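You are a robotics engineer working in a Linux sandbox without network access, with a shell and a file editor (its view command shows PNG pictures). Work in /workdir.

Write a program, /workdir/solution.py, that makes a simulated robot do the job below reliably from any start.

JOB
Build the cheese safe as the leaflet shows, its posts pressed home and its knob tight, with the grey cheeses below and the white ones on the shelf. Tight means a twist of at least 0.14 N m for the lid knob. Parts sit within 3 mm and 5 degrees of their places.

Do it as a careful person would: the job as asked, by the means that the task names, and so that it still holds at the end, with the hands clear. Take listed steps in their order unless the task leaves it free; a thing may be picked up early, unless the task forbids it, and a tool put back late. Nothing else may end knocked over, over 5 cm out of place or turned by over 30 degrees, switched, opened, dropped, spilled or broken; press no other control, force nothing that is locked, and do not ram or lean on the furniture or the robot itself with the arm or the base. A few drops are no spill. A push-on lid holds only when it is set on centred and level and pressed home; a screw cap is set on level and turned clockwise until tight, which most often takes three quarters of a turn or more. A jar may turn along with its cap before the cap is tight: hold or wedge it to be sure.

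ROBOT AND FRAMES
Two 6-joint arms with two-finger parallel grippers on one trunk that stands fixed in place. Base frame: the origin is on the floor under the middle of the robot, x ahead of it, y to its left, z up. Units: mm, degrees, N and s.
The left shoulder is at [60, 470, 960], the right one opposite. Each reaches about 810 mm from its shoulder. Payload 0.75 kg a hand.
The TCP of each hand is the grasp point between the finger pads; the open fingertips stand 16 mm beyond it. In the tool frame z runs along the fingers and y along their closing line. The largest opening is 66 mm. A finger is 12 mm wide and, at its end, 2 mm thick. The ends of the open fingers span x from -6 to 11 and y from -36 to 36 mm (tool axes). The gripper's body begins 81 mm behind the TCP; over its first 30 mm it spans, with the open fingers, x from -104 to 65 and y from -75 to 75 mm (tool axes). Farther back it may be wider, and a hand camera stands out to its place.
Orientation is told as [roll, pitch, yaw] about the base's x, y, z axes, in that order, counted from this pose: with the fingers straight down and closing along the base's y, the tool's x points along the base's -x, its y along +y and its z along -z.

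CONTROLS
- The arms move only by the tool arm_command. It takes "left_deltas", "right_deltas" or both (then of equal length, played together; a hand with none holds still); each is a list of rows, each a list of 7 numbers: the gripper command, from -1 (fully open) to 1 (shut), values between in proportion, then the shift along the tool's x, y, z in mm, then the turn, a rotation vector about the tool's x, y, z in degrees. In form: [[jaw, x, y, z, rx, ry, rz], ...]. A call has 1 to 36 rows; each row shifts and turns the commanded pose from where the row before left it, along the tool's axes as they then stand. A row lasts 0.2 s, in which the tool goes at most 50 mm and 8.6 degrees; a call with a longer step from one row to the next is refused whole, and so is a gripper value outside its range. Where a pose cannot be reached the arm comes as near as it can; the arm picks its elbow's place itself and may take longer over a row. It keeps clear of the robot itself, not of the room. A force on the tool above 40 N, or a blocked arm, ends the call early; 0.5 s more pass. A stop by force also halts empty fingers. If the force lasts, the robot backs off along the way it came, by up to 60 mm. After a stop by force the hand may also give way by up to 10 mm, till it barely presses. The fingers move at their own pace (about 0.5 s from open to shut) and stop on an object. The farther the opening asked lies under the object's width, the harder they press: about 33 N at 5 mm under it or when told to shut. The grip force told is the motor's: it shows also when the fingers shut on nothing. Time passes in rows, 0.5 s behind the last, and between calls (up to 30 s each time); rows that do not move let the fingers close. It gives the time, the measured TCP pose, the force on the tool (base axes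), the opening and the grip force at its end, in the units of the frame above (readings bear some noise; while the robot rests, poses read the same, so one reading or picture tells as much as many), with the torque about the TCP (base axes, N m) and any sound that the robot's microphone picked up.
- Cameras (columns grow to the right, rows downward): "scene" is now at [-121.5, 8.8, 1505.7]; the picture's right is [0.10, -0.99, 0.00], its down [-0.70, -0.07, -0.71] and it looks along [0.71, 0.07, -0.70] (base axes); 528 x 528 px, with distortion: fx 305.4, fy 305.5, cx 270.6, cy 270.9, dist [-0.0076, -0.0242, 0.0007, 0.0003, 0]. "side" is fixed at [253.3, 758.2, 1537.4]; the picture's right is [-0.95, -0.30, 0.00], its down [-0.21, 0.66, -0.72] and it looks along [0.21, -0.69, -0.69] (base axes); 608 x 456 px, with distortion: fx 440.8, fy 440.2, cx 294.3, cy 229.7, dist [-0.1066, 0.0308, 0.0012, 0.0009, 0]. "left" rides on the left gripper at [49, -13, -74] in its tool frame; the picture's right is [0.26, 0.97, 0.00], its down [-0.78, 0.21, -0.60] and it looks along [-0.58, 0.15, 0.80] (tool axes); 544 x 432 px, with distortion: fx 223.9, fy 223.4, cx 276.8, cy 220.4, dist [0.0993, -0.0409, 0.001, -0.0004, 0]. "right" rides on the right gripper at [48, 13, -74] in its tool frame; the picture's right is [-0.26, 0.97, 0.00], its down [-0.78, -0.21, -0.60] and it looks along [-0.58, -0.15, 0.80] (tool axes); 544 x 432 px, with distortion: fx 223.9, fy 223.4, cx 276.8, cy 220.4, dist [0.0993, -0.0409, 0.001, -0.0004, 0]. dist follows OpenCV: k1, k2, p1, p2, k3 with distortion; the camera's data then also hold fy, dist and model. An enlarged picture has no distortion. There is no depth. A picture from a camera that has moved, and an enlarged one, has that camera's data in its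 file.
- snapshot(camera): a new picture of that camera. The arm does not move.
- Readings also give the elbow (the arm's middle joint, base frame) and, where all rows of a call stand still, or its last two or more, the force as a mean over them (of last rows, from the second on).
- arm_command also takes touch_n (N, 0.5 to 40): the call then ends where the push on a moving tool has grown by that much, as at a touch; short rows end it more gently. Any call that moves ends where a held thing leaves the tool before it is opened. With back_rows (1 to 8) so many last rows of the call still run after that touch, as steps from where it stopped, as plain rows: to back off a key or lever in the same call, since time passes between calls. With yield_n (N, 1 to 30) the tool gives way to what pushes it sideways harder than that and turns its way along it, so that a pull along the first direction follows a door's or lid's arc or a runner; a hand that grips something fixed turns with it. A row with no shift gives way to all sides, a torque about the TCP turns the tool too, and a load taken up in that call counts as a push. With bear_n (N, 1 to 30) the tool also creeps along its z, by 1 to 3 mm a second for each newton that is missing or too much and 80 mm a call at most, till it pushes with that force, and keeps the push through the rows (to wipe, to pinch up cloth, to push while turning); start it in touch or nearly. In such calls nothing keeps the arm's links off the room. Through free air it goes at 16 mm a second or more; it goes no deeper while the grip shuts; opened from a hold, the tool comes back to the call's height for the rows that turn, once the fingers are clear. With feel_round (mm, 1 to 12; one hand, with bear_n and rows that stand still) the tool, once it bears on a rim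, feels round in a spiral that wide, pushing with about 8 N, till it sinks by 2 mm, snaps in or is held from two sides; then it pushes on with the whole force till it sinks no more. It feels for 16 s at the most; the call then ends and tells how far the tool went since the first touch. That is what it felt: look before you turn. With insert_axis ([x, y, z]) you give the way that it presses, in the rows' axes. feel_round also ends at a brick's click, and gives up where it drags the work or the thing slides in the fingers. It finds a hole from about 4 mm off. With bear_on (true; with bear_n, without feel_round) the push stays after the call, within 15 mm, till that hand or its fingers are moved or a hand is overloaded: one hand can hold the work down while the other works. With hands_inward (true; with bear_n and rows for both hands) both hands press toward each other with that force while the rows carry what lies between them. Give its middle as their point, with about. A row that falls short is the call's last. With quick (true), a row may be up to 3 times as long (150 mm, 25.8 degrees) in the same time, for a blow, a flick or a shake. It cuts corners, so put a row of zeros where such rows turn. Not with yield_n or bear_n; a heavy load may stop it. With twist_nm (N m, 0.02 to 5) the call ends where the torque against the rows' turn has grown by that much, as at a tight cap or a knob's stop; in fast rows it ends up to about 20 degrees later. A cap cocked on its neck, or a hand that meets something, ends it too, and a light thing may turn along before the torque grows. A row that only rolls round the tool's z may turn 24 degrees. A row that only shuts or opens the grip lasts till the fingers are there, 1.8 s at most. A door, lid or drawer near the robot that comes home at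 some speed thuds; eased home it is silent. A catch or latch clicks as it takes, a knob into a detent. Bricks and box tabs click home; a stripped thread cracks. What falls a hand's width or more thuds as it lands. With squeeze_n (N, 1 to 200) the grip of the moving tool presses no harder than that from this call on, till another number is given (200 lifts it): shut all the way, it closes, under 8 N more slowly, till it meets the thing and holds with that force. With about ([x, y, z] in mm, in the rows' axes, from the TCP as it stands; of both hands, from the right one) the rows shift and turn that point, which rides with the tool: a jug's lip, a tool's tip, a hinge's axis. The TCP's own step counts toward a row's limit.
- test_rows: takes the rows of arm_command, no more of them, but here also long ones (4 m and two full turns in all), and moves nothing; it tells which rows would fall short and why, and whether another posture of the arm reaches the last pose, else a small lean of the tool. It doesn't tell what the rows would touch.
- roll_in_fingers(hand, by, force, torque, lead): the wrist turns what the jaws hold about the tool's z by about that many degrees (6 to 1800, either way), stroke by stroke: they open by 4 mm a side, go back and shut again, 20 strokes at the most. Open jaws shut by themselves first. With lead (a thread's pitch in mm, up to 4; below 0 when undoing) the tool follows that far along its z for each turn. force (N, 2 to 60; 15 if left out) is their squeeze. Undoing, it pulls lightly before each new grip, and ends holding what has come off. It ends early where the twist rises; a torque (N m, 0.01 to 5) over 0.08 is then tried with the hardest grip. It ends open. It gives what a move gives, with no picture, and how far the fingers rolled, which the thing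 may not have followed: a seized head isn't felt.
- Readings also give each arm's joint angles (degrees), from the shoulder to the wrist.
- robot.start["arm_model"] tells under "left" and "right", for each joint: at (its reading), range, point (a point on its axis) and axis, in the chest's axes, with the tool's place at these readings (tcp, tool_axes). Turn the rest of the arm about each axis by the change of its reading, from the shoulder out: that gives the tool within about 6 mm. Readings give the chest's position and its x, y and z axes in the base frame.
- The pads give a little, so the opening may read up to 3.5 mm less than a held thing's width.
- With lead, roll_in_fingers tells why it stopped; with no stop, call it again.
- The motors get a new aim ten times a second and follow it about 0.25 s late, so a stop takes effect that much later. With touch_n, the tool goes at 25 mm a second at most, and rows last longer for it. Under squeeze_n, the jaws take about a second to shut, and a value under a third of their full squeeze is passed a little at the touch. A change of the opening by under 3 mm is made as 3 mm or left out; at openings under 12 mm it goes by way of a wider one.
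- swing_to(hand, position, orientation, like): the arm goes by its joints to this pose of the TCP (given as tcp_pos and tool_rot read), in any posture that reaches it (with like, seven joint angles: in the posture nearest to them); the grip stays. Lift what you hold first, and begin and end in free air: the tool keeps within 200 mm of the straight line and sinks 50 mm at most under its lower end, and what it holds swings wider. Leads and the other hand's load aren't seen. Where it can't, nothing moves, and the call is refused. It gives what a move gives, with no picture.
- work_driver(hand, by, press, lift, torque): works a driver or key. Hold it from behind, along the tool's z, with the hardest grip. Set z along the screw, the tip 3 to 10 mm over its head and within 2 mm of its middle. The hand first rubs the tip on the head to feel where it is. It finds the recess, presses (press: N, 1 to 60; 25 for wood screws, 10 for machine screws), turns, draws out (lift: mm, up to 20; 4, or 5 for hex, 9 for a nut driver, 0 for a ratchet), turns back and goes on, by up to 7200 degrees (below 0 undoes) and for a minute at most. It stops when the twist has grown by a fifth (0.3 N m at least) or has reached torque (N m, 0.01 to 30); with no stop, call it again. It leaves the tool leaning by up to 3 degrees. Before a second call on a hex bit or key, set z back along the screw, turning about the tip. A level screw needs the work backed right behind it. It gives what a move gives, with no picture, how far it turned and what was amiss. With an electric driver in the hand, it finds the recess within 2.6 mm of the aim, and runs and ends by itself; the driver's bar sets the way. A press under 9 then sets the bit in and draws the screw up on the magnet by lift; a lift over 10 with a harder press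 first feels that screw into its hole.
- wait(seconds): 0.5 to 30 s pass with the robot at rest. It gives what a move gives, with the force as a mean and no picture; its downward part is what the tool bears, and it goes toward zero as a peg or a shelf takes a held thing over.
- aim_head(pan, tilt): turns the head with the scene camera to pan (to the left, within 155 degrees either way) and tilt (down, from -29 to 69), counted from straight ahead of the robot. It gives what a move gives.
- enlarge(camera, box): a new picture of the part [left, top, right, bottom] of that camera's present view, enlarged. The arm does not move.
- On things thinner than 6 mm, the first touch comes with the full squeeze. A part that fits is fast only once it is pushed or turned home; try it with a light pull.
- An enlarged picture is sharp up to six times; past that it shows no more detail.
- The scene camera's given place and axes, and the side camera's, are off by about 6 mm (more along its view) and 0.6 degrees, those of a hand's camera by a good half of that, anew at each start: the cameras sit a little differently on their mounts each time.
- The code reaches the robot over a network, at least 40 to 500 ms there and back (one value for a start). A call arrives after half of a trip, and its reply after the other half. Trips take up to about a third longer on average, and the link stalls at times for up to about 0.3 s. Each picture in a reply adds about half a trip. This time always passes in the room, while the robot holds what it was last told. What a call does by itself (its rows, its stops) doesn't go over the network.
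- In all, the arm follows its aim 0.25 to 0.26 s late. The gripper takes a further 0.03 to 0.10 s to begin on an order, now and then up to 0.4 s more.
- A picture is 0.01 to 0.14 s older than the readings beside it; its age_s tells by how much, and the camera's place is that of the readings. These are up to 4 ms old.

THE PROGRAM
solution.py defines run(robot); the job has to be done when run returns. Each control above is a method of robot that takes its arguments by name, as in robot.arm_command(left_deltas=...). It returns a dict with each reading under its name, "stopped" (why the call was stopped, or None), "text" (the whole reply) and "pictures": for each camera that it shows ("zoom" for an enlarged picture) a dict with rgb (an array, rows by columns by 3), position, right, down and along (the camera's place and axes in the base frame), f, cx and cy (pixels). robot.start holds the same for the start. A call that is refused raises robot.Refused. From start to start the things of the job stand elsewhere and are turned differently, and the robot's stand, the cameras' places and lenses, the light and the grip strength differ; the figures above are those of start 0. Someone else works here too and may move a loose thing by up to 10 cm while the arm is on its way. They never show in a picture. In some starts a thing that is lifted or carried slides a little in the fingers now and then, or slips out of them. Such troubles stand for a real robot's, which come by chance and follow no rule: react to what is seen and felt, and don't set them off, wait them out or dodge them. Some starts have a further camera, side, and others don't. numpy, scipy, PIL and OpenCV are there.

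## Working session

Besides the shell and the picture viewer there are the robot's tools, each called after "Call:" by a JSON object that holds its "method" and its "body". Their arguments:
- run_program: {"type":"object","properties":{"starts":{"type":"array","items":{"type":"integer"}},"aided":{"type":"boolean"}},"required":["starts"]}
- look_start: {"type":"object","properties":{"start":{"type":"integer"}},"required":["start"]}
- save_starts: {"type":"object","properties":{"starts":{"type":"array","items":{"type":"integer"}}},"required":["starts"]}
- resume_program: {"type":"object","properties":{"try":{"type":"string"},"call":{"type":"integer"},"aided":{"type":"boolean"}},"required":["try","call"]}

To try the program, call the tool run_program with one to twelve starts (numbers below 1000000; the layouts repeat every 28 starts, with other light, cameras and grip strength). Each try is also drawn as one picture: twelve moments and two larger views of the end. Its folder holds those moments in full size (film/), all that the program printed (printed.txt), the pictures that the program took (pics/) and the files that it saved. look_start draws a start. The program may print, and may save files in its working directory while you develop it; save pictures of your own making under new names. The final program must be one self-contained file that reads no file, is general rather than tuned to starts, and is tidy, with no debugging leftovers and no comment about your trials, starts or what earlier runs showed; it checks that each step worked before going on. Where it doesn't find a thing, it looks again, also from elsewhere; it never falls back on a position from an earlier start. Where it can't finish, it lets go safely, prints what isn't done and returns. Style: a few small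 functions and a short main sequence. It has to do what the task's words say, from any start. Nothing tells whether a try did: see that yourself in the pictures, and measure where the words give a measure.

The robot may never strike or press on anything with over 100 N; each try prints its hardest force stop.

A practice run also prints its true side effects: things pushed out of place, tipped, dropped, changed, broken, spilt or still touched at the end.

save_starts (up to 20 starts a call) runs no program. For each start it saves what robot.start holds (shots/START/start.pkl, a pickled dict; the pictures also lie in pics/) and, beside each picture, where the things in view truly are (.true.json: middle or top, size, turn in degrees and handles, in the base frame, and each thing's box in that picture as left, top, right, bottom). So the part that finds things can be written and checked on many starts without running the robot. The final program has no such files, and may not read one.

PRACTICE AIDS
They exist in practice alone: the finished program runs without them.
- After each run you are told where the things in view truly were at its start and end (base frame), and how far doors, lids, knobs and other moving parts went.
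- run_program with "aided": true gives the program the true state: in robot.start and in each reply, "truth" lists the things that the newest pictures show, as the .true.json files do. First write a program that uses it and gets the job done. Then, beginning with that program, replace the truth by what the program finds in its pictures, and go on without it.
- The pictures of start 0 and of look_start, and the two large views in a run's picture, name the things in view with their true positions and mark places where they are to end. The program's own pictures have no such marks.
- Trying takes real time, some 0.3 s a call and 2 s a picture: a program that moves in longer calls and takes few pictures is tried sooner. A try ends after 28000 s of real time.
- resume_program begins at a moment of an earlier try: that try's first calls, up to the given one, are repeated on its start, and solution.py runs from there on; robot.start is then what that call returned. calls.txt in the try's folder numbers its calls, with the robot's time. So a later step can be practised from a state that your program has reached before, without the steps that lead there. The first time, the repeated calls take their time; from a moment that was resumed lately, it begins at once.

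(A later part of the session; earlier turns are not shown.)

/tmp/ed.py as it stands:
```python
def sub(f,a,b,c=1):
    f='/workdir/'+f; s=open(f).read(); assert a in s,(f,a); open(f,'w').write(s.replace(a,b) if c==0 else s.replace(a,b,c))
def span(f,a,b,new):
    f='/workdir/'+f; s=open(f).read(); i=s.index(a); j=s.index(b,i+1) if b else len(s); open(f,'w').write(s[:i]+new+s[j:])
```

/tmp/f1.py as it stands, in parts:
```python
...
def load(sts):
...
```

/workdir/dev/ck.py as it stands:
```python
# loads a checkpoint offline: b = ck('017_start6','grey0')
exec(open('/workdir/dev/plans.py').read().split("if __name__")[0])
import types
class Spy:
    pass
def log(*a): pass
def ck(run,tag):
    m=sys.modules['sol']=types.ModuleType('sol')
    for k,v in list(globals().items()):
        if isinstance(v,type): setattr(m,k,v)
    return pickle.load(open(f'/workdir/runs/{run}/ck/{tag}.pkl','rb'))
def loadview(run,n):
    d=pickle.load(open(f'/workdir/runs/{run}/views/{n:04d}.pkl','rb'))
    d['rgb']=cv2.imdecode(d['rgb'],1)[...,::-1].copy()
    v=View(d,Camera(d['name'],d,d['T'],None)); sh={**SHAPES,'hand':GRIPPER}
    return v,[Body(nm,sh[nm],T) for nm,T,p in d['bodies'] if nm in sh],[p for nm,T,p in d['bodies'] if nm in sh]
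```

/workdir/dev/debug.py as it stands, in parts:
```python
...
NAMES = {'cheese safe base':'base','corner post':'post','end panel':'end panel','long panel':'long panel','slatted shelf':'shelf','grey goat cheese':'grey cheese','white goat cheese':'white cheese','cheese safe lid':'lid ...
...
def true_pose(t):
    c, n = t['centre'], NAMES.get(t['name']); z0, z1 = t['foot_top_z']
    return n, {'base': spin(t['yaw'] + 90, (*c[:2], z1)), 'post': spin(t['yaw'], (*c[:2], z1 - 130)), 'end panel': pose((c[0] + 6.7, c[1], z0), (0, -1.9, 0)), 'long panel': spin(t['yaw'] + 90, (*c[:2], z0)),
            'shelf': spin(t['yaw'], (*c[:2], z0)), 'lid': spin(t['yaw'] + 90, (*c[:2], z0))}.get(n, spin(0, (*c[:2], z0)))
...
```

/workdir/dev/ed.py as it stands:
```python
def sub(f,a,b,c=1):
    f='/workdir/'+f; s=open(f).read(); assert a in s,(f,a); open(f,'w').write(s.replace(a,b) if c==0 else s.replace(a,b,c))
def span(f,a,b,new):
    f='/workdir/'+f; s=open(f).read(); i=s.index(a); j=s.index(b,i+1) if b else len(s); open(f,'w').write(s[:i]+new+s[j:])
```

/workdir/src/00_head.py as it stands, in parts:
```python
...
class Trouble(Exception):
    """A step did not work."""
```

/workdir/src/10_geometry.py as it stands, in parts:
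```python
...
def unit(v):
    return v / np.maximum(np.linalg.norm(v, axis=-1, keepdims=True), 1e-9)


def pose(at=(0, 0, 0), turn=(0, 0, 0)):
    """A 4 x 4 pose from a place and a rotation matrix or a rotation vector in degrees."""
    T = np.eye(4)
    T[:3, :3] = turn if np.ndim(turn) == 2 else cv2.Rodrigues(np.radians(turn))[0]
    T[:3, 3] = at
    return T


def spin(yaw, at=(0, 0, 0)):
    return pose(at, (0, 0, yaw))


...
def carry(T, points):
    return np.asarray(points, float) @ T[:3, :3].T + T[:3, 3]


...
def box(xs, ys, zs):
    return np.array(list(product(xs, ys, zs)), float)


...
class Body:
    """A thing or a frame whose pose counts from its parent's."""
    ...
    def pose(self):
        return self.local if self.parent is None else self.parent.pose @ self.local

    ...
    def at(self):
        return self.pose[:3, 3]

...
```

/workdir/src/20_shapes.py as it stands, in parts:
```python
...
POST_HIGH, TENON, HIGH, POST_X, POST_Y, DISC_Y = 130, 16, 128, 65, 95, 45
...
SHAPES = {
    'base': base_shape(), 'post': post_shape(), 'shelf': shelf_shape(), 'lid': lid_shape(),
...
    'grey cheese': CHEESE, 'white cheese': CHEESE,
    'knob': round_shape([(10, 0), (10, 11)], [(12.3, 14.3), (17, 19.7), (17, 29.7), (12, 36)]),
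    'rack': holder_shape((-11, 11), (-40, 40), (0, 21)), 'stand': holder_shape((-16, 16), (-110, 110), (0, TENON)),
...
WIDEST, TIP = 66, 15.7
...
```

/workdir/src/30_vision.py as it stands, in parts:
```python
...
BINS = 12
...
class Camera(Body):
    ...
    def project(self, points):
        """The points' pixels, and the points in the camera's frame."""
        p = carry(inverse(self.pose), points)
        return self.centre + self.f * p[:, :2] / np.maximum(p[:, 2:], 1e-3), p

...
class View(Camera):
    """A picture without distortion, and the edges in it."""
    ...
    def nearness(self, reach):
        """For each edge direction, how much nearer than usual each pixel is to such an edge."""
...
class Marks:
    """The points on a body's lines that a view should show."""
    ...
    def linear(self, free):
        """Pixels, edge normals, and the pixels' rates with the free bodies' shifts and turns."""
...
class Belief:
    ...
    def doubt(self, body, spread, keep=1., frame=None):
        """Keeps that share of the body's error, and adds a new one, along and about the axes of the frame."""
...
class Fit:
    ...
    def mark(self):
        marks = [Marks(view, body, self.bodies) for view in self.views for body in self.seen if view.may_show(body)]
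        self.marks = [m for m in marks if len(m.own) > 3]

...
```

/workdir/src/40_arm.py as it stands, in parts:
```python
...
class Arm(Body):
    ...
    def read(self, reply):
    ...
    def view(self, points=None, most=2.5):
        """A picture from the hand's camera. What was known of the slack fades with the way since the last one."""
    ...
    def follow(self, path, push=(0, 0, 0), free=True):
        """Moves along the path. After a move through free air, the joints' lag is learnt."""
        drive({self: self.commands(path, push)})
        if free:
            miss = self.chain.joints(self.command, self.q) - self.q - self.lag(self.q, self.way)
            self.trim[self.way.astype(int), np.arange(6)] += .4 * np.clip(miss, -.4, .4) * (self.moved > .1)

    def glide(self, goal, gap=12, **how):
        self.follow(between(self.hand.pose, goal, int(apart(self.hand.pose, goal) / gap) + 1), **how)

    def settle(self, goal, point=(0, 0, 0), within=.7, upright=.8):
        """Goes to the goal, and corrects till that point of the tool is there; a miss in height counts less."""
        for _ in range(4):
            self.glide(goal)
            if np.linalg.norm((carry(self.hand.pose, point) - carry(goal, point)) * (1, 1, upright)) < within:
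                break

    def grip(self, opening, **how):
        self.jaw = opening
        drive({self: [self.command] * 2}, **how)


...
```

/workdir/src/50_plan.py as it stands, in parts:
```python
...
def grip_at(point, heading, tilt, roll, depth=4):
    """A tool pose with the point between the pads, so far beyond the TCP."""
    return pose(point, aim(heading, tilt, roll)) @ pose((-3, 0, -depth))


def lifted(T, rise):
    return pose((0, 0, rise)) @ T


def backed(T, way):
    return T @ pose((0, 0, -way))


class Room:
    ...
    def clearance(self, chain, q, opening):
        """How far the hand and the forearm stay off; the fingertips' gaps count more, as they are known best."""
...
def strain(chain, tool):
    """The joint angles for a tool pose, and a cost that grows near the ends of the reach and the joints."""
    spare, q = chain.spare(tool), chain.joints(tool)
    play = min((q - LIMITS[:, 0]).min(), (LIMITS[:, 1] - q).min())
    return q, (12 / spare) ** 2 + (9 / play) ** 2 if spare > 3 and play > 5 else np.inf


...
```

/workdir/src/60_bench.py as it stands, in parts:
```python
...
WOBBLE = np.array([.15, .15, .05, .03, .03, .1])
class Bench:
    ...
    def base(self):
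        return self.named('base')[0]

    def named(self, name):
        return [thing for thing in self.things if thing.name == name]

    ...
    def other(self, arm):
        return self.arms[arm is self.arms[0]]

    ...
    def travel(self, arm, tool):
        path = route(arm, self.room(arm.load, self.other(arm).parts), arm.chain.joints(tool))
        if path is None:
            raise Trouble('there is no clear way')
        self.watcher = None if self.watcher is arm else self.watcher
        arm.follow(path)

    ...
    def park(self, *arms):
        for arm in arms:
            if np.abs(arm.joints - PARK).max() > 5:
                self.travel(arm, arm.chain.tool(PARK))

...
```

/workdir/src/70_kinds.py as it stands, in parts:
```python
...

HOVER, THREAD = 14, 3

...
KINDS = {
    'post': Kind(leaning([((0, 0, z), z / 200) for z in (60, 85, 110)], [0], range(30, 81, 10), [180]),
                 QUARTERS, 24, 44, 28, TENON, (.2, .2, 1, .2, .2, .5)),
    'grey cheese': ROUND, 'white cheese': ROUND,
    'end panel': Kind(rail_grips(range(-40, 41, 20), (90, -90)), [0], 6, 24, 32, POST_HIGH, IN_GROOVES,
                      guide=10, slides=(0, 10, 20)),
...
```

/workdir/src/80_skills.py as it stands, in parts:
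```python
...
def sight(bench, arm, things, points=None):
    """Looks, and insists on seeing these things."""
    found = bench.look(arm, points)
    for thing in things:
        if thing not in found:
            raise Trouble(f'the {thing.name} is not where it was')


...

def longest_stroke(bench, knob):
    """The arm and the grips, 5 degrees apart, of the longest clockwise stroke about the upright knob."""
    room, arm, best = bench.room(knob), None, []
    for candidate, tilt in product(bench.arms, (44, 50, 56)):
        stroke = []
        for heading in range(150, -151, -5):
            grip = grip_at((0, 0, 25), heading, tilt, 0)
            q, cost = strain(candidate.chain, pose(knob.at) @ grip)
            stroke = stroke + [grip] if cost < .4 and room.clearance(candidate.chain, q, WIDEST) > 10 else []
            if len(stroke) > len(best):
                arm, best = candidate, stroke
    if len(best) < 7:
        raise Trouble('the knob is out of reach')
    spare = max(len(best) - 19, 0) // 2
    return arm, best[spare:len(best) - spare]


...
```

```bash
cd /workdir
python3 - <<'E'
exec(open('/workdir/dev/ed.py').read())
span('src/80_skills.py','def longest_stroke(',None,'''def knob_grip(at, heading, tilt):
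    return grip_at(at + (0, 0, 25), heading, tilt, 0)


def longest_stroke(bench, knob):
    """The arm, its tilt, and its first and last heading for the longest clockwise stroke about the knob."""
    room, best = bench.room(knob), (0,)
    for arm, tilt in product(bench.arms, (44, 50, 56)):
        first = 150
        for heading in range(150, -151, -5):
            q, cost = strain(arm.chain, knob_grip(knob.at, heading, tilt))
            if cost > .4 or room.clearance(arm.chain, q, WIDEST) < 10:
                first = heading - 5
            elif first - heading > best[0]:
                best = first - heading, arm, tilt, (first + heading) / 2
    if best[0] < 30:
        raise Trouble('the knob is out of reach')
    span, arm, tilt, middle = best
    return arm, tilt, middle + min(span, 100) / 2, middle - min(span, 100) / 2


def is_tight(twists):
    """The readings hold some 0.05 N m of the joints' friction, so the last ones have to lie well over the mark."""
    return any(min(twists[-count:]) > TIGHT + margin for count, margin in ((2, .12), (4, .07), (8, .04)))


def tighten(bench):
    """Turns the knob stroke by stroke till it is tight, and keeps the lid in the middle as it goes."""
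    (knob,), (lid,), kind = bench.named('knob'), bench.named('lid'), KINDS['knob']
    arm, tilt, first, last = longest_stroke(bench, knob)
    twists = [0]

    def look():
        bench.belief.doubt(lid, (1, 1, 0, 0, 0, .6))
        bench.belief.doubt(knob, (0, 0, .2, 0, 0, 0))
        bench.belief.doubt(bench.base, WOBBLE * 4)
        sight(bench, arm, [knob, lid], carry(lid.pose, lid.shape.bounds * (1, 1, 6) - (0, 0, 100)))

    bench.park(bench.other(arm))
    arm.jaw = kind.opening
    bench.travel(arm, backed(knob_grip(knob.at, first, tilt), 40))
    for _ in range(int(2000 / (first - last))):
        look()
        arm.settle(knob_grip(knob.at, first, tilt), within=1.2)
        arm.grip(0, squeeze_n=kind.squeeze)
        heading, middle = first, np.r_[bench.base.at[:2], knob.at[2]]
        while heading > last and not is_tight(twists):
            heading = max(heading - (10 if max(twists[-3:]) < .11 else 2.5), last)
            arm.glide(knob_grip(middle, heading, tilt), push=(0, 0, -2), free=False)
            twists.append(arm.twist)
        if is_tight(twists):
            break
        arm.grip(kind.opening)
        arm.follow([knob_grip(knob.at, heading, tilt) for heading in np.linspace(last, first, 10)])
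    for _ in range(3):
        look()
        aside = (bench.base.at - lid.at) * (1, 1, 0)
        if np.linalg.norm(aside) < 1.5:
            break
        arm.glide(pose(aside) @ arm.hand.pose, push=1.5 * unit(aside), free=False)
    arm.grip(kind.opening)
    arm.glide(backed(arm.hand.pose, 50))
    if not is_tight(twists):
        raise Trouble('the knob does not get tight')
''')
sub('src/70_kinds.py',"HOVER, THREAD = 14, 3","HOVER, THREAD, TIGHT = 14, 3, .14")
open('/workdir/src/65_survey.py','w').write('''
# ---------------------------------------------------------------- finding the things

AREA, CELL, WORK_TOP = ((320, 760), (-660, 660)), 110, 780
ON_ITS_SIDE = pose(turn=(0, 90, 0))
KIT = {  # how many there are, the turn after which one looks the same, and how it stands on the work top
    'base': (1, 180, pose((0, 0, BASE_HIGH))), 'lid': (1, 180, pose()), 'shelf': (1, 180, pose()),
    'post': (4, 90, pose((0, 0, TENON))), 'end panel': (2, 360, pose()), 'long panel': (2, 180, pose()),
    'white cheese': (2, 0, pose()), 'grey cheese': (2, 0, pose()), 'knob': (1, 0, pose())}


def guesses(view, shape, rest, period, area):
    """Poses in the area, the likeliest first, in which the shape's lines lie near the view's edges."""
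    size = np.linalg.norm(shape.bounds[:, :2], axis=1).max()
    shifts = box(*[np.arange(2.5, CELL, 5) - CELL / 2] * 2, [0])
    near, own_shifts, found = view.nearness(4), np.float32(shifts @ view.pose[:3, :3]), []
    for centre in box(*[np.arange(low + CELL / 2, high, CELL) for low, high in area], [0]):
        for yaw in np.linspace(-period / 2, period / 2, int(period * size / 500) + 1, endpoint=False):
            body = Body('', shape, spin(yaw, centre) @ rest)
            marks = Marks(view, body, [], most=90)
            if len(marks.own) > 9:
                normals = marks.linear([])[1]
                way = np.round(np.arctan2(normals[:, 1], normals[:, 0]) * BINS / np.pi).astype(int) % BINS
                p = np.float32(view.project(carry(body.pose, marks.own))[1])[:, None] + own_shifts
                u, v = (np.clip(view.f * p[..., k] / p[..., 2] + view.centre[k] + 1.5, 0, view.size[k] + 1).astype(int) for k in (0, 1))
                score = near[way[:, None], v, u].sum(0) / (len(way) + 10)
                for _ in range(3):
                    best = score.argmax()
                    found.append((score[best], pose(shifts[best]) @ body.pose))
                    score[np.linalg.norm(shifts - shifts[best], axis=1) < 20] = -1
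    return sorted(found, key=lambda guess: -guess[0])
''')
E
cat > /tmp/t.py <<'E'
exec(open('/workdir/dev/ck.py').read())
def loadpano(f):
    d=pickle.load(open(f,'rb')); d['rgb']=cv2.imdecode(d['rgb'],1)[...,::-1].copy()
    return View(d,Camera('scene',d,d['T'],None)),d
for f in sorted(glob.glob('/workdir/pano/*start.pkl'))[:3]:
    v,d=loadpano(f); print(f)
    for name,(count,period,rest) in KIT.items():
        if name=='grey cheese': continue
        t=time.time(); G=guesses(v,SHAPES[name],lifted(rest,780),period,AREA); out=[]
        tr=[true_pose(x)[1] for x in d['truth'] if NAMES.get(x['name'],'').split()[-1:]==name.split()[-1:] and ('panel' not in name or NAMES[x['name']]==name)]
        for s,T in G:
            if all(np.linalg.norm(T[:3,3]-U[:3,3])>15 for _,U in out): out.append((s,T))
            if len(out)>=9: break
        print(' ',name,'%.0fs'%(time.time()-t),' '.join('%.2f%s'%(s,'*' if min(np.linalg.norm((T-U)[:2,3]) for U in tr)<25 else '') for s,T in out),len(tr))
E
python3 /tmp/t.py
```

```text
/workdir/pano/016_start0_start.pkl
  base 8s 0.41* 0.25 0.25 0.25 0.25 0.24 0.24 0.24 0.23 1
  lid 7s 0.35 0.35* 0.33 0.32 0.32 0.31 0.31 0.31 0.31 1
  shelf 31s 0.39* 0.25 0.24 0.23 0.23 0.22 0.22 0.22 0.22* 1
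  post 1s 0.38* 0.36* 0.35* 0.32* 0.31* 0.29* 0.27* 0.26 0.26* 4
  end panel 10s 0.34 0.34 0.34* 0.33* 0.32 0.31 0.31 0.30 0.30 2
  long panel 7s 0.38 0.37 0.35 0.35 0.33* 0.32 0.31 0.31 0.30 2
  white cheese 0s 0.47* 0.44* 0.40* 0.35* 0.33 0.32 0.32 0.28 0.27 4
  knob 0s 0.46* 0.31 0.31 0.30 0.28 0.28 0.26 0.25 0.25 1
/workdir/pano/016_start1_start.pkl
  base 8s 0.41* 0.36 0.34 0.33 0.33 0.32 0.31 0.31 0.30 1
  lid 7s 0.39* 0.37 0.36 0.35 0.35 0.35 0.34 0.33 0.33 1
  shelf 30s 0.39* 0.35 0.35 0.34 0.33 0.33 0.32 0.32 0.31 1
  post 1s 0.38* 0.37* 0.35* 0.35* 0.31* 0.28* 0.27 0.27 0.26 4
  end panel 11s 0.36 0.36 0.35 0.34* 0.34 0.33 0.32 0.32* 0.31 2
  long panel 7s 0.43 0.43 0.42 0.42 0.42 0.37 0.34* 0.33 0.33* 2
  white cheese 0s 0.45* 0.44* 0.44* 0.34 0.34* 0.30 0.30 0.30 0.29 4
  knob 0s 0.36* 0.33 0.31 0.30 0.29 0.27 0.27 0.27 0.26 1
/workdir/pano/016_start22_start.pkl
  base 9s 0.36* 0.25 0.23 0.23 0.22 0.22 0.21 0.21 0.21 1
  lid 7s 0.39 0.31 0.30* 0.30 0.29 0.28 0.28 0.28 0.28 1
  shelf 33s 0.41* 0.25 0.24 0.24* 0.24 0.22* 0.22 0.22 0.22 1
  post 1s 0.39* 0.35* 0.33 0.32* 0.30* 0.29 0.29* 0.29 0.26 4
  end panel 10s 0.33 0.33* 0.31 0.31* 0.30 0.30* 0.30 0.29 0.29 2
  long panel 6s 0.34 0.33 0.30 0.30 0.30 0.30 0.30 0.29 0.29* 2
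  white cheese 0s 0.46* 0.46* 0.42* 0.37* 0.32 0.32 0.28 0.28 0.27 4
  knob 0s 0.44* 0.31 0.29 0.27 0.27 0.26 0.26 0.25 0.24 1
```

```bash
cd /workdir; ls; wc -l src/*.py dev/*.py
```

```text
dev
mk.sh
mont.py
old
pano
pics
runs
shots
solution.py
src
start0
   17 src/00_head.py
  195 src/10_geometry.py
   79 src/20_shapes.py
  252 src/30_vision.py
  215 src/40_arm.py
  103 src/50_plan.py
  133 src/60_bench.py
   31 src/65_survey.py
  117 src/70_kinds.py
  229 src/80_skills.py
    2 src/90_main.py
   16 dev/ck.py
   18 dev/cmp.py
  132 dev/debug.py
    4 dev/ed.py
   34 dev/ex.py
   51 dev/exp.py
   98 dev/feas.py
   15 dev/geo.py
   24 dev/off.py
   47 dev/plans.py
   17 dev/plot.py
   27 dev/shapefit.py
   27 dev/vis.py
    3 dev/world.py
 1886 total
```

```bash
cd /workdir; cat src/00_head.py src/10_geometry.py src/20_shapes.py
```

```text
"""Builds the cheese safe: posts, grey cheeses, end panels, shelf, white cheeses, long panels, lid, knob.

Every part is a known shape. The shapes are fitted to the edges in the cameras' pictures, which gives the
parts' poses and the hands' true poses. Grips and ways are chosen by reach and clearance, and the joints'
sag and friction are learnt as the arms move. Units: mm, degrees, N.
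"""
from itertools import product

import cv2
import numpy as np
from scipy.spatial import ConvexHull
from scipy.spatial.transform import Rotation


class Trouble(Exception):
    """A step did not work."""

# ---------------------------------------------------------------- geometry

def unit(v):
    return v / np.maximum(np.linalg.norm(v, axis=-1, keepdims=True), 1e-9)


def pose(at=(0, 0, 0), turn=(0, 0, 0)):
    """A 4 x 4 pose from a place and a rotation matrix or a rotation vector in degrees."""
    T = np.eye(4)
    T[:3, :3] = turn if np.ndim(turn) == 2 else cv2.Rodrigues(np.radians(turn))[0]
    T[:3, 3] = at
    return T


def spin(yaw, at=(0, 0, 0)):
    return pose(at, (0, 0, yaw))


def inverse(T):
    return pose(-T[:3, :3].T @ T[:3, 3], T[:3, :3].T)


def step_of(T):
    """The shift and the rotation vector (degrees) of a pose."""
    return np.r_[T[:3, 3], Rotation.from_matrix(T[:3, :3]).as_rotvec(degrees=True)]


def carry(T, points):
    return np.asarray(points, float) @ T[:3, :3].T + T[:3, 3]


def yaw_of(T):
    return np.degrees(np.arctan2(T[1, 0], T[0, 0]))


def lean_of(T):
    return np.degrees(np.arccos(np.clip(T[2, 2], -1, 1)))


def wrap(angle, period=360):
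    return (angle + period / 2) % period - period / 2


def box(xs, ys, zs):
    return np.array(list(product(xs, ys, zs)), float)


def ring(radius, z, x=0, y=0, count=48):
    a = np.linspace(0, 2 * np.pi, count, endpoint=False)
    return np.c_[x + radius * np.cos(a), y + radius * np.sin(a), np.full(count, float(z))]


def lathe(*profile):
    return np.vstack([ring(radius, z) for radius, z in profile])


def rounded(xs, ys, zs, radius):
    ball = unit(box(*[(-1, -.4, 0, .4, 1)] * 3))
    ball = ball[np.abs(box(*[(-1, -.4, 0, .4, 1)] * 3)).max(1) == 1]
    core = box(*[(lo + radius, hi - radius) for lo, hi in (xs, ys, zs)])
    return (core[:, None] + radius * ball).reshape(-1, 3)


def taper(one, two):
    """The corners of a block between two rectangles, each given by its ranges in x and y and its z."""
    return np.stack([box(xs, ys, [z]) for xs, ys, z in (one, two)], 1).reshape(8, 3)


def skin(corners, gap=11):
    """Points spread over the faces of a block with eight corners."""
    corners = corners.reshape(2, 2, 2, 3)
    counts = [int(np.linalg.norm(np.diff(corners, axis=k), axis=-1).max() / gap) + 2 for k in range(3)]
    share = box(*[np.linspace(0, 1, count) for count in counts])
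    share = share[(share % 1 == 0).any(1)]
    return np.einsum('ni,nj,nk,ijkd->nd', *np.stack([1 - share.T, share.T], 2), corners)


def strew(a, b, gap):
    """Points along the segments a-b, with the segments' directions."""
    count = np.ceil(np.linalg.norm(b - a, axis=1) / gap).astype(int)
    which = np.repeat(np.arange(len(a)), count)
    share = (np.arange(len(which)) - np.repeat(np.cumsum(count) - count, count) + .5) / count[which]
    return a[which] + share[:, None] * (b - a)[which], unit(b - a)[which], which


class Block:
    """A convex piece of a thing."""

    def __init__(self, points):
        self.hull = ConvexHull(points)
        self.points = points[self.hull.vertices]
        self.planes = np.unique(self.hull.equations.round(4), axis=0)
        if len(self.planes) > 40:
            normals = unit(box(*[(-1, 0, 1)] * 3))
            normals = np.vstack([normals[normals.any(1)], ring(1, 0, count=24)])
            self.planes = np.c_[normals, -(self.points @ normals.T).max(0)]
        self.middle = (self.points.min(0) + self.points.max(0)) / 2
        self.radius = np.linalg.norm(self.points - self.middle, axis=1).max()

    def gap(self, points):
        return (points @ self.planes[:, :3].T + self.planes[:, 3]).max(-1)

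    def hides(self, eye, points, slack=.15):
        """Which points the block hides from the eye."""
        rays = points - eye
        near = np.linalg.norm(np.cross(unit(rays), self.middle - eye), axis=1) < self.radius
        rate = rays[near] @ self.planes[:, :3].T
        cut = -(self.planes[:, :3] @ eye + self.planes[:, 3] + slack) / np.where(rate == 0, 1e-9, rate)
        enter = np.where(rate < 0, cut, 0).max(1, initial=0)
        near[near] = enter < np.where(rate >= 0, cut, 1).min(1, initial=1)
        return near

    def creases(self):
        """Points on the sharp edges, their directions and the normals of the two faces."""
        hull = self.hull
        face, corner = np.nonzero(hull.neighbors > np.arange(len(hull.neighbors))[:, None])
        one, two = hull.equations[face, :3], hull.equations[hull.neighbors[face, corner], :3]
        sharp = (one * two).sum(1) < .85
        ends = [hull.points[hull.simplices[face, (corner + k) % 3]][sharp] for k in (1, 2)]
        points, ways, which = strew(*ends, .7)
        return points, ways, one[sharp][which], two[sharp][which]


class Shape:
    """Sharp blocks show their edges, soft ones their outline, plain ones only hide things.

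    The solids (ranges in x, y and z, and a radius for the upright edges) are the room that it takes.
    """

    def __init__(self, sharp=(), soft=(), plain=(), drawn=(), solids=()):
        sharp, self.soft, plain = ([Block(b) for b in kind] for kind in (sharp, soft, plain))
        self.blocks, self.solids = sharp + self.soft + plain, solids
        self.points = np.vstack([block.points for block in self.blocks])
        self.bounds = box(*zip(self.points.min(0), self.points.max(0)))
        lines = [strew(loop, np.roll(loop, -1, 0), .7)[:2] for loop in drawn]
        for block in sharp:
            points, ways, one, two = block.creases()
            shut = [self.gap(points + .3 * side) < 0 for side in (one - two, two - one, one + two)]
            real = (shut[0] == shut[1]) & ~shut[2]
            lines.append((points[real], ways[real]))
        self.edges = [np.vstack([line[k] for line in lines] + [np.zeros((0, 3))]) for k in (0, 1)]

    def skins(self):
        """Points spread over each solid."""
        for *ranges, radius in self.solids:
            points = skin(box(*ranges), 14)
            yield np.c_[unit(points[:, :2]) * radius, points[:, 2]] if radius else points

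    def gap(self, points):
        return np.min([block.gap(points) for block in self.blocks], axis=0)

    def lines(self, eye):
        """The points and directions of the lines that an eye there sees."""
        seen = ~np.any([b.hides(eye, self.edges[0]) for b in self.blocks], axis=0)
        found = [[part[seen] for part in self.edges]]
        for block in self.soft:
            rays, ahead = block.points - eye, unit(block.middle - eye)
            if (rays @ ahead).min() > 1:
                flat = (rays / (rays @ ahead)[:, None]) @ np.linalg.svd(ahead[None])[2][1:].T
                loop = block.points[ConvexHull(flat).vertices]
                points, ways, _ = strew(loop, np.roll(loop, -1, 0), .7)
                others = [b for b in self.blocks if b is not block]
                seen = ~np.any([b.hides(eye, points, -.3) for b in others] + [np.zeros(len(points))], axis=0)
                found.append((points[seen], ways[seen]))
        return [np.vstack([line[k] for line in found]) for k in (0, 1)]


class Body:
    """A thing or a frame whose pose counts from its parent's."""

    def __init__(self, name, shape=None, local=np.eye(4), parent=None):
        self.name, self.shape, self.local, self.parent = name, shape, local, parent

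    @property
    def pose(self):
        return self.local if self.parent is None else self.parent.pose @ self.local

    @property
    def at(self):
        return self.pose[:3, 3]

    def line(self):
        """The body and all that it rides on."""
        return [self] + (self.parent.line() if self.parent else [])

    def put(self, T, parent):
        self.local, self.parent = inverse(parent.pose) @ T, parent

    def rates(self):
        """Its shift and turn, in its own axes, for a step in each of its six unknowns."""
        return np.eye(6)

    def nudge(self, step):
        self.local = self.local @ pose(step[:3], step[3:])

# ---------------------------------------------------------------- the kit and the gripper

POST_HIGH, TENON, HIGH, POST_X, POST_Y, DISC_Y = 130, 16, 128, 65, 95, 45
BASE_HIGH, LEDGE_HIGH, SHELF_THICK, LID_UNDER, LID_TOP, STUD = 42, 68.6, 4.6, 8, 16.6, 10
CORNERS = box((POST_X, -POST_X), (POST_Y, -POST_Y), [0])


def base_shape():
    holes = [corner + 7.3 * np.array([[1, 1, 0], [-1, 1, 0], [-1, -1, 0], [1, -1, 0]]) for corner in CORNERS]
    return Shape(soft=[rounded((-85, 85), (-115, 115), (-25, 0), 3)],
                 drawn=holes + [ring(28, 0, y=y) for y in (-DISC_Y, DISC_Y)],
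                 solids=[((-85, 85), (-115, 115), (-BASE_HIGH, 0), 0)])


def post_shape():
    horn = np.vstack([box((3.5, 12), (3.5, 12), (0, POST_HIGH - 6)), box((6, 12), (6, 12), [POST_HIGH])])
    middle = [box((-6, 6), (-6, 6), (0, POST_HIGH - .2)), box((-7, 7), (-7, 7), (-TENON, 0))]
    return Shape(sharp=[carry(spin(yaw), horn) for yaw in (0, 90, 180, 270)] + middle,
                 solids=[((-12, 12), (-12, 12), (0, POST_HIGH), 0), ((-7, 7), (-7, 7), (-TENON, 0), 0)])


def panel_shape(half, *ledges):
    inner = half - 17
    stile = np.vstack([box((-3, 3), (inner, half - 3), (0, HIGH)), box((-3, 3), (inner, half), (3, HIGH - 3))])
    rails = [box((-3, 3), (-inner, inner), zs) for zs in ((0, 17), (HIGH - 17, HIGH))]
    return Shape(sharp=[stile, stile * (1, -1, 1)] + rails + [box(*ledge) for ledge in ledges],
                 plain=[box((-.3, .3), (-inner, inner), (17, HIGH - 17))],
                 solids=[(*ranges, 0) for ranges in (((-3, 3), (-half, half), (0, HIGH)), *ledges)])


def shelf_shape():
    slats = [box((-90.5, 90.5), (y - 8.2, y + 8.2), (0, 4)) for y in range(-42, 43, 21)]
    battens = [box((x - 6, x + 6), (-50.5, 50.5), (4, 7)) for x in (-84, 0, 84)]
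    return Shape(sharp=slats + battens, soft=[lathe((6, 7), (6, 23)), lathe((6, 22), (9, 26), (9, 38), (6, 42))],
                 plain=[lathe((28, 4), (28, SHELF_THICK)) + (x, 0, 0) for x in (-DISC_Y, DISC_Y)],
                 drawn=[ring(28, SHELF_THICK, x=x) for x in (-DISC_Y, DISC_Y)],
                 solids=[((-90.5, 90.5), (-50.5, 50.5), (0, 6), 0), ((-9, 9), (-9, 9), (0, 42), 9)])


def lid_shape():
    return Shape(soft=[rounded((-85, 85), (-115, 115), (LID_UNDER, LID_TOP), 1.6), lathe((3.5, LID_TOP), (3.5, 26))],
                 solids=[((-85, 85), (-115, 115), (LID_UNDER, LID_TOP - 3), 0)])


def round_shape(*profiles):
    radius, high = np.vstack(profiles).max(0)
    return Shape(soft=[lathe(*profile) for profile in profiles],
                 solids=[((-radius, radius), (-radius, radius), (0, high), radius)])


def holder_shape(*ranges):
    return Shape(plain=[box(*ranges)], solids=[(*ranges, 0)])


CHEESE = round_shape([(20.3, 0), (23, 3), (24.5, 12), (24.5, 20), (23, 29), (20.3, 32)])
SHAPES = {
    'base': base_shape(), 'post': post_shape(), 'shelf': shelf_shape(), 'lid': lid_shape(),
    'end panel': panel_shape(58, ((-12.5, -3), (-45, 45), (LEDGE_HIGH - 8, LEDGE_HIGH))), 'long panel': panel_shape(88),
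    'grey cheese': CHEESE, 'white cheese': CHEESE,
    'knob': round_shape([(10, 0), (10, 11)], [(12.3, 14.3), (17, 19.7), (17, 29.7), (12, 36)]),
    'rack': holder_shape((-11, 11), (-40, 40), (0, 21)), 'stand': holder_shape((-16, 16), (-110, 110), (0, TENON)),
    'table': holder_shape((300, 1200), (-1000, 1000), (-60, 0))}

WIDEST, TIP = 66, 15.7
FINGER = [taper(((-2, 8.1), (0, 1.5), TIP), ((-20.4, 18), (5.25, 23.9), -35)),
          taper(((-20.4, 18), (5.25, 23.9), -35), ((-28, 30), (6, 29), -56)), box((-26, 28), (6, 24), (-81, -56))]
PALM = [box((-28, 28), (-75, 75), (-104, -80)), box((-58, 28), (-21, 21), (-136, -104)),
        taper(((-104, -60), (-31, 31), -96), ((-100, -56), (-31, 31), -132))]
GRIPPER = Shape(plain=PALM + [lathe((36, -220), (36, -136))],
                solids=[((-104, 66), (-35, 35), (-220, -72), 0), ((-30, 30), (-75, 75), (-104, TIP), 0)])
LIMB = Shape(plain=[lathe((40, 0), (40, 300))], solids=[((-40, 40), (-40, 40), (0, 300), 40)])
FINGER_SKIN = np.vstack([skin(block, 10) for block in FINGER])
PALM_SKIN = np.vstack([skin(block, 14) for block in PALM + [box((44, 66), (-23, 23), (-95, -72))]])


def finger_shape(side):
    blocks = [block * (1, side, 1) for block in FINGER]
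    return Shape(soft=blocks[:1], plain=blocks[1:])
```

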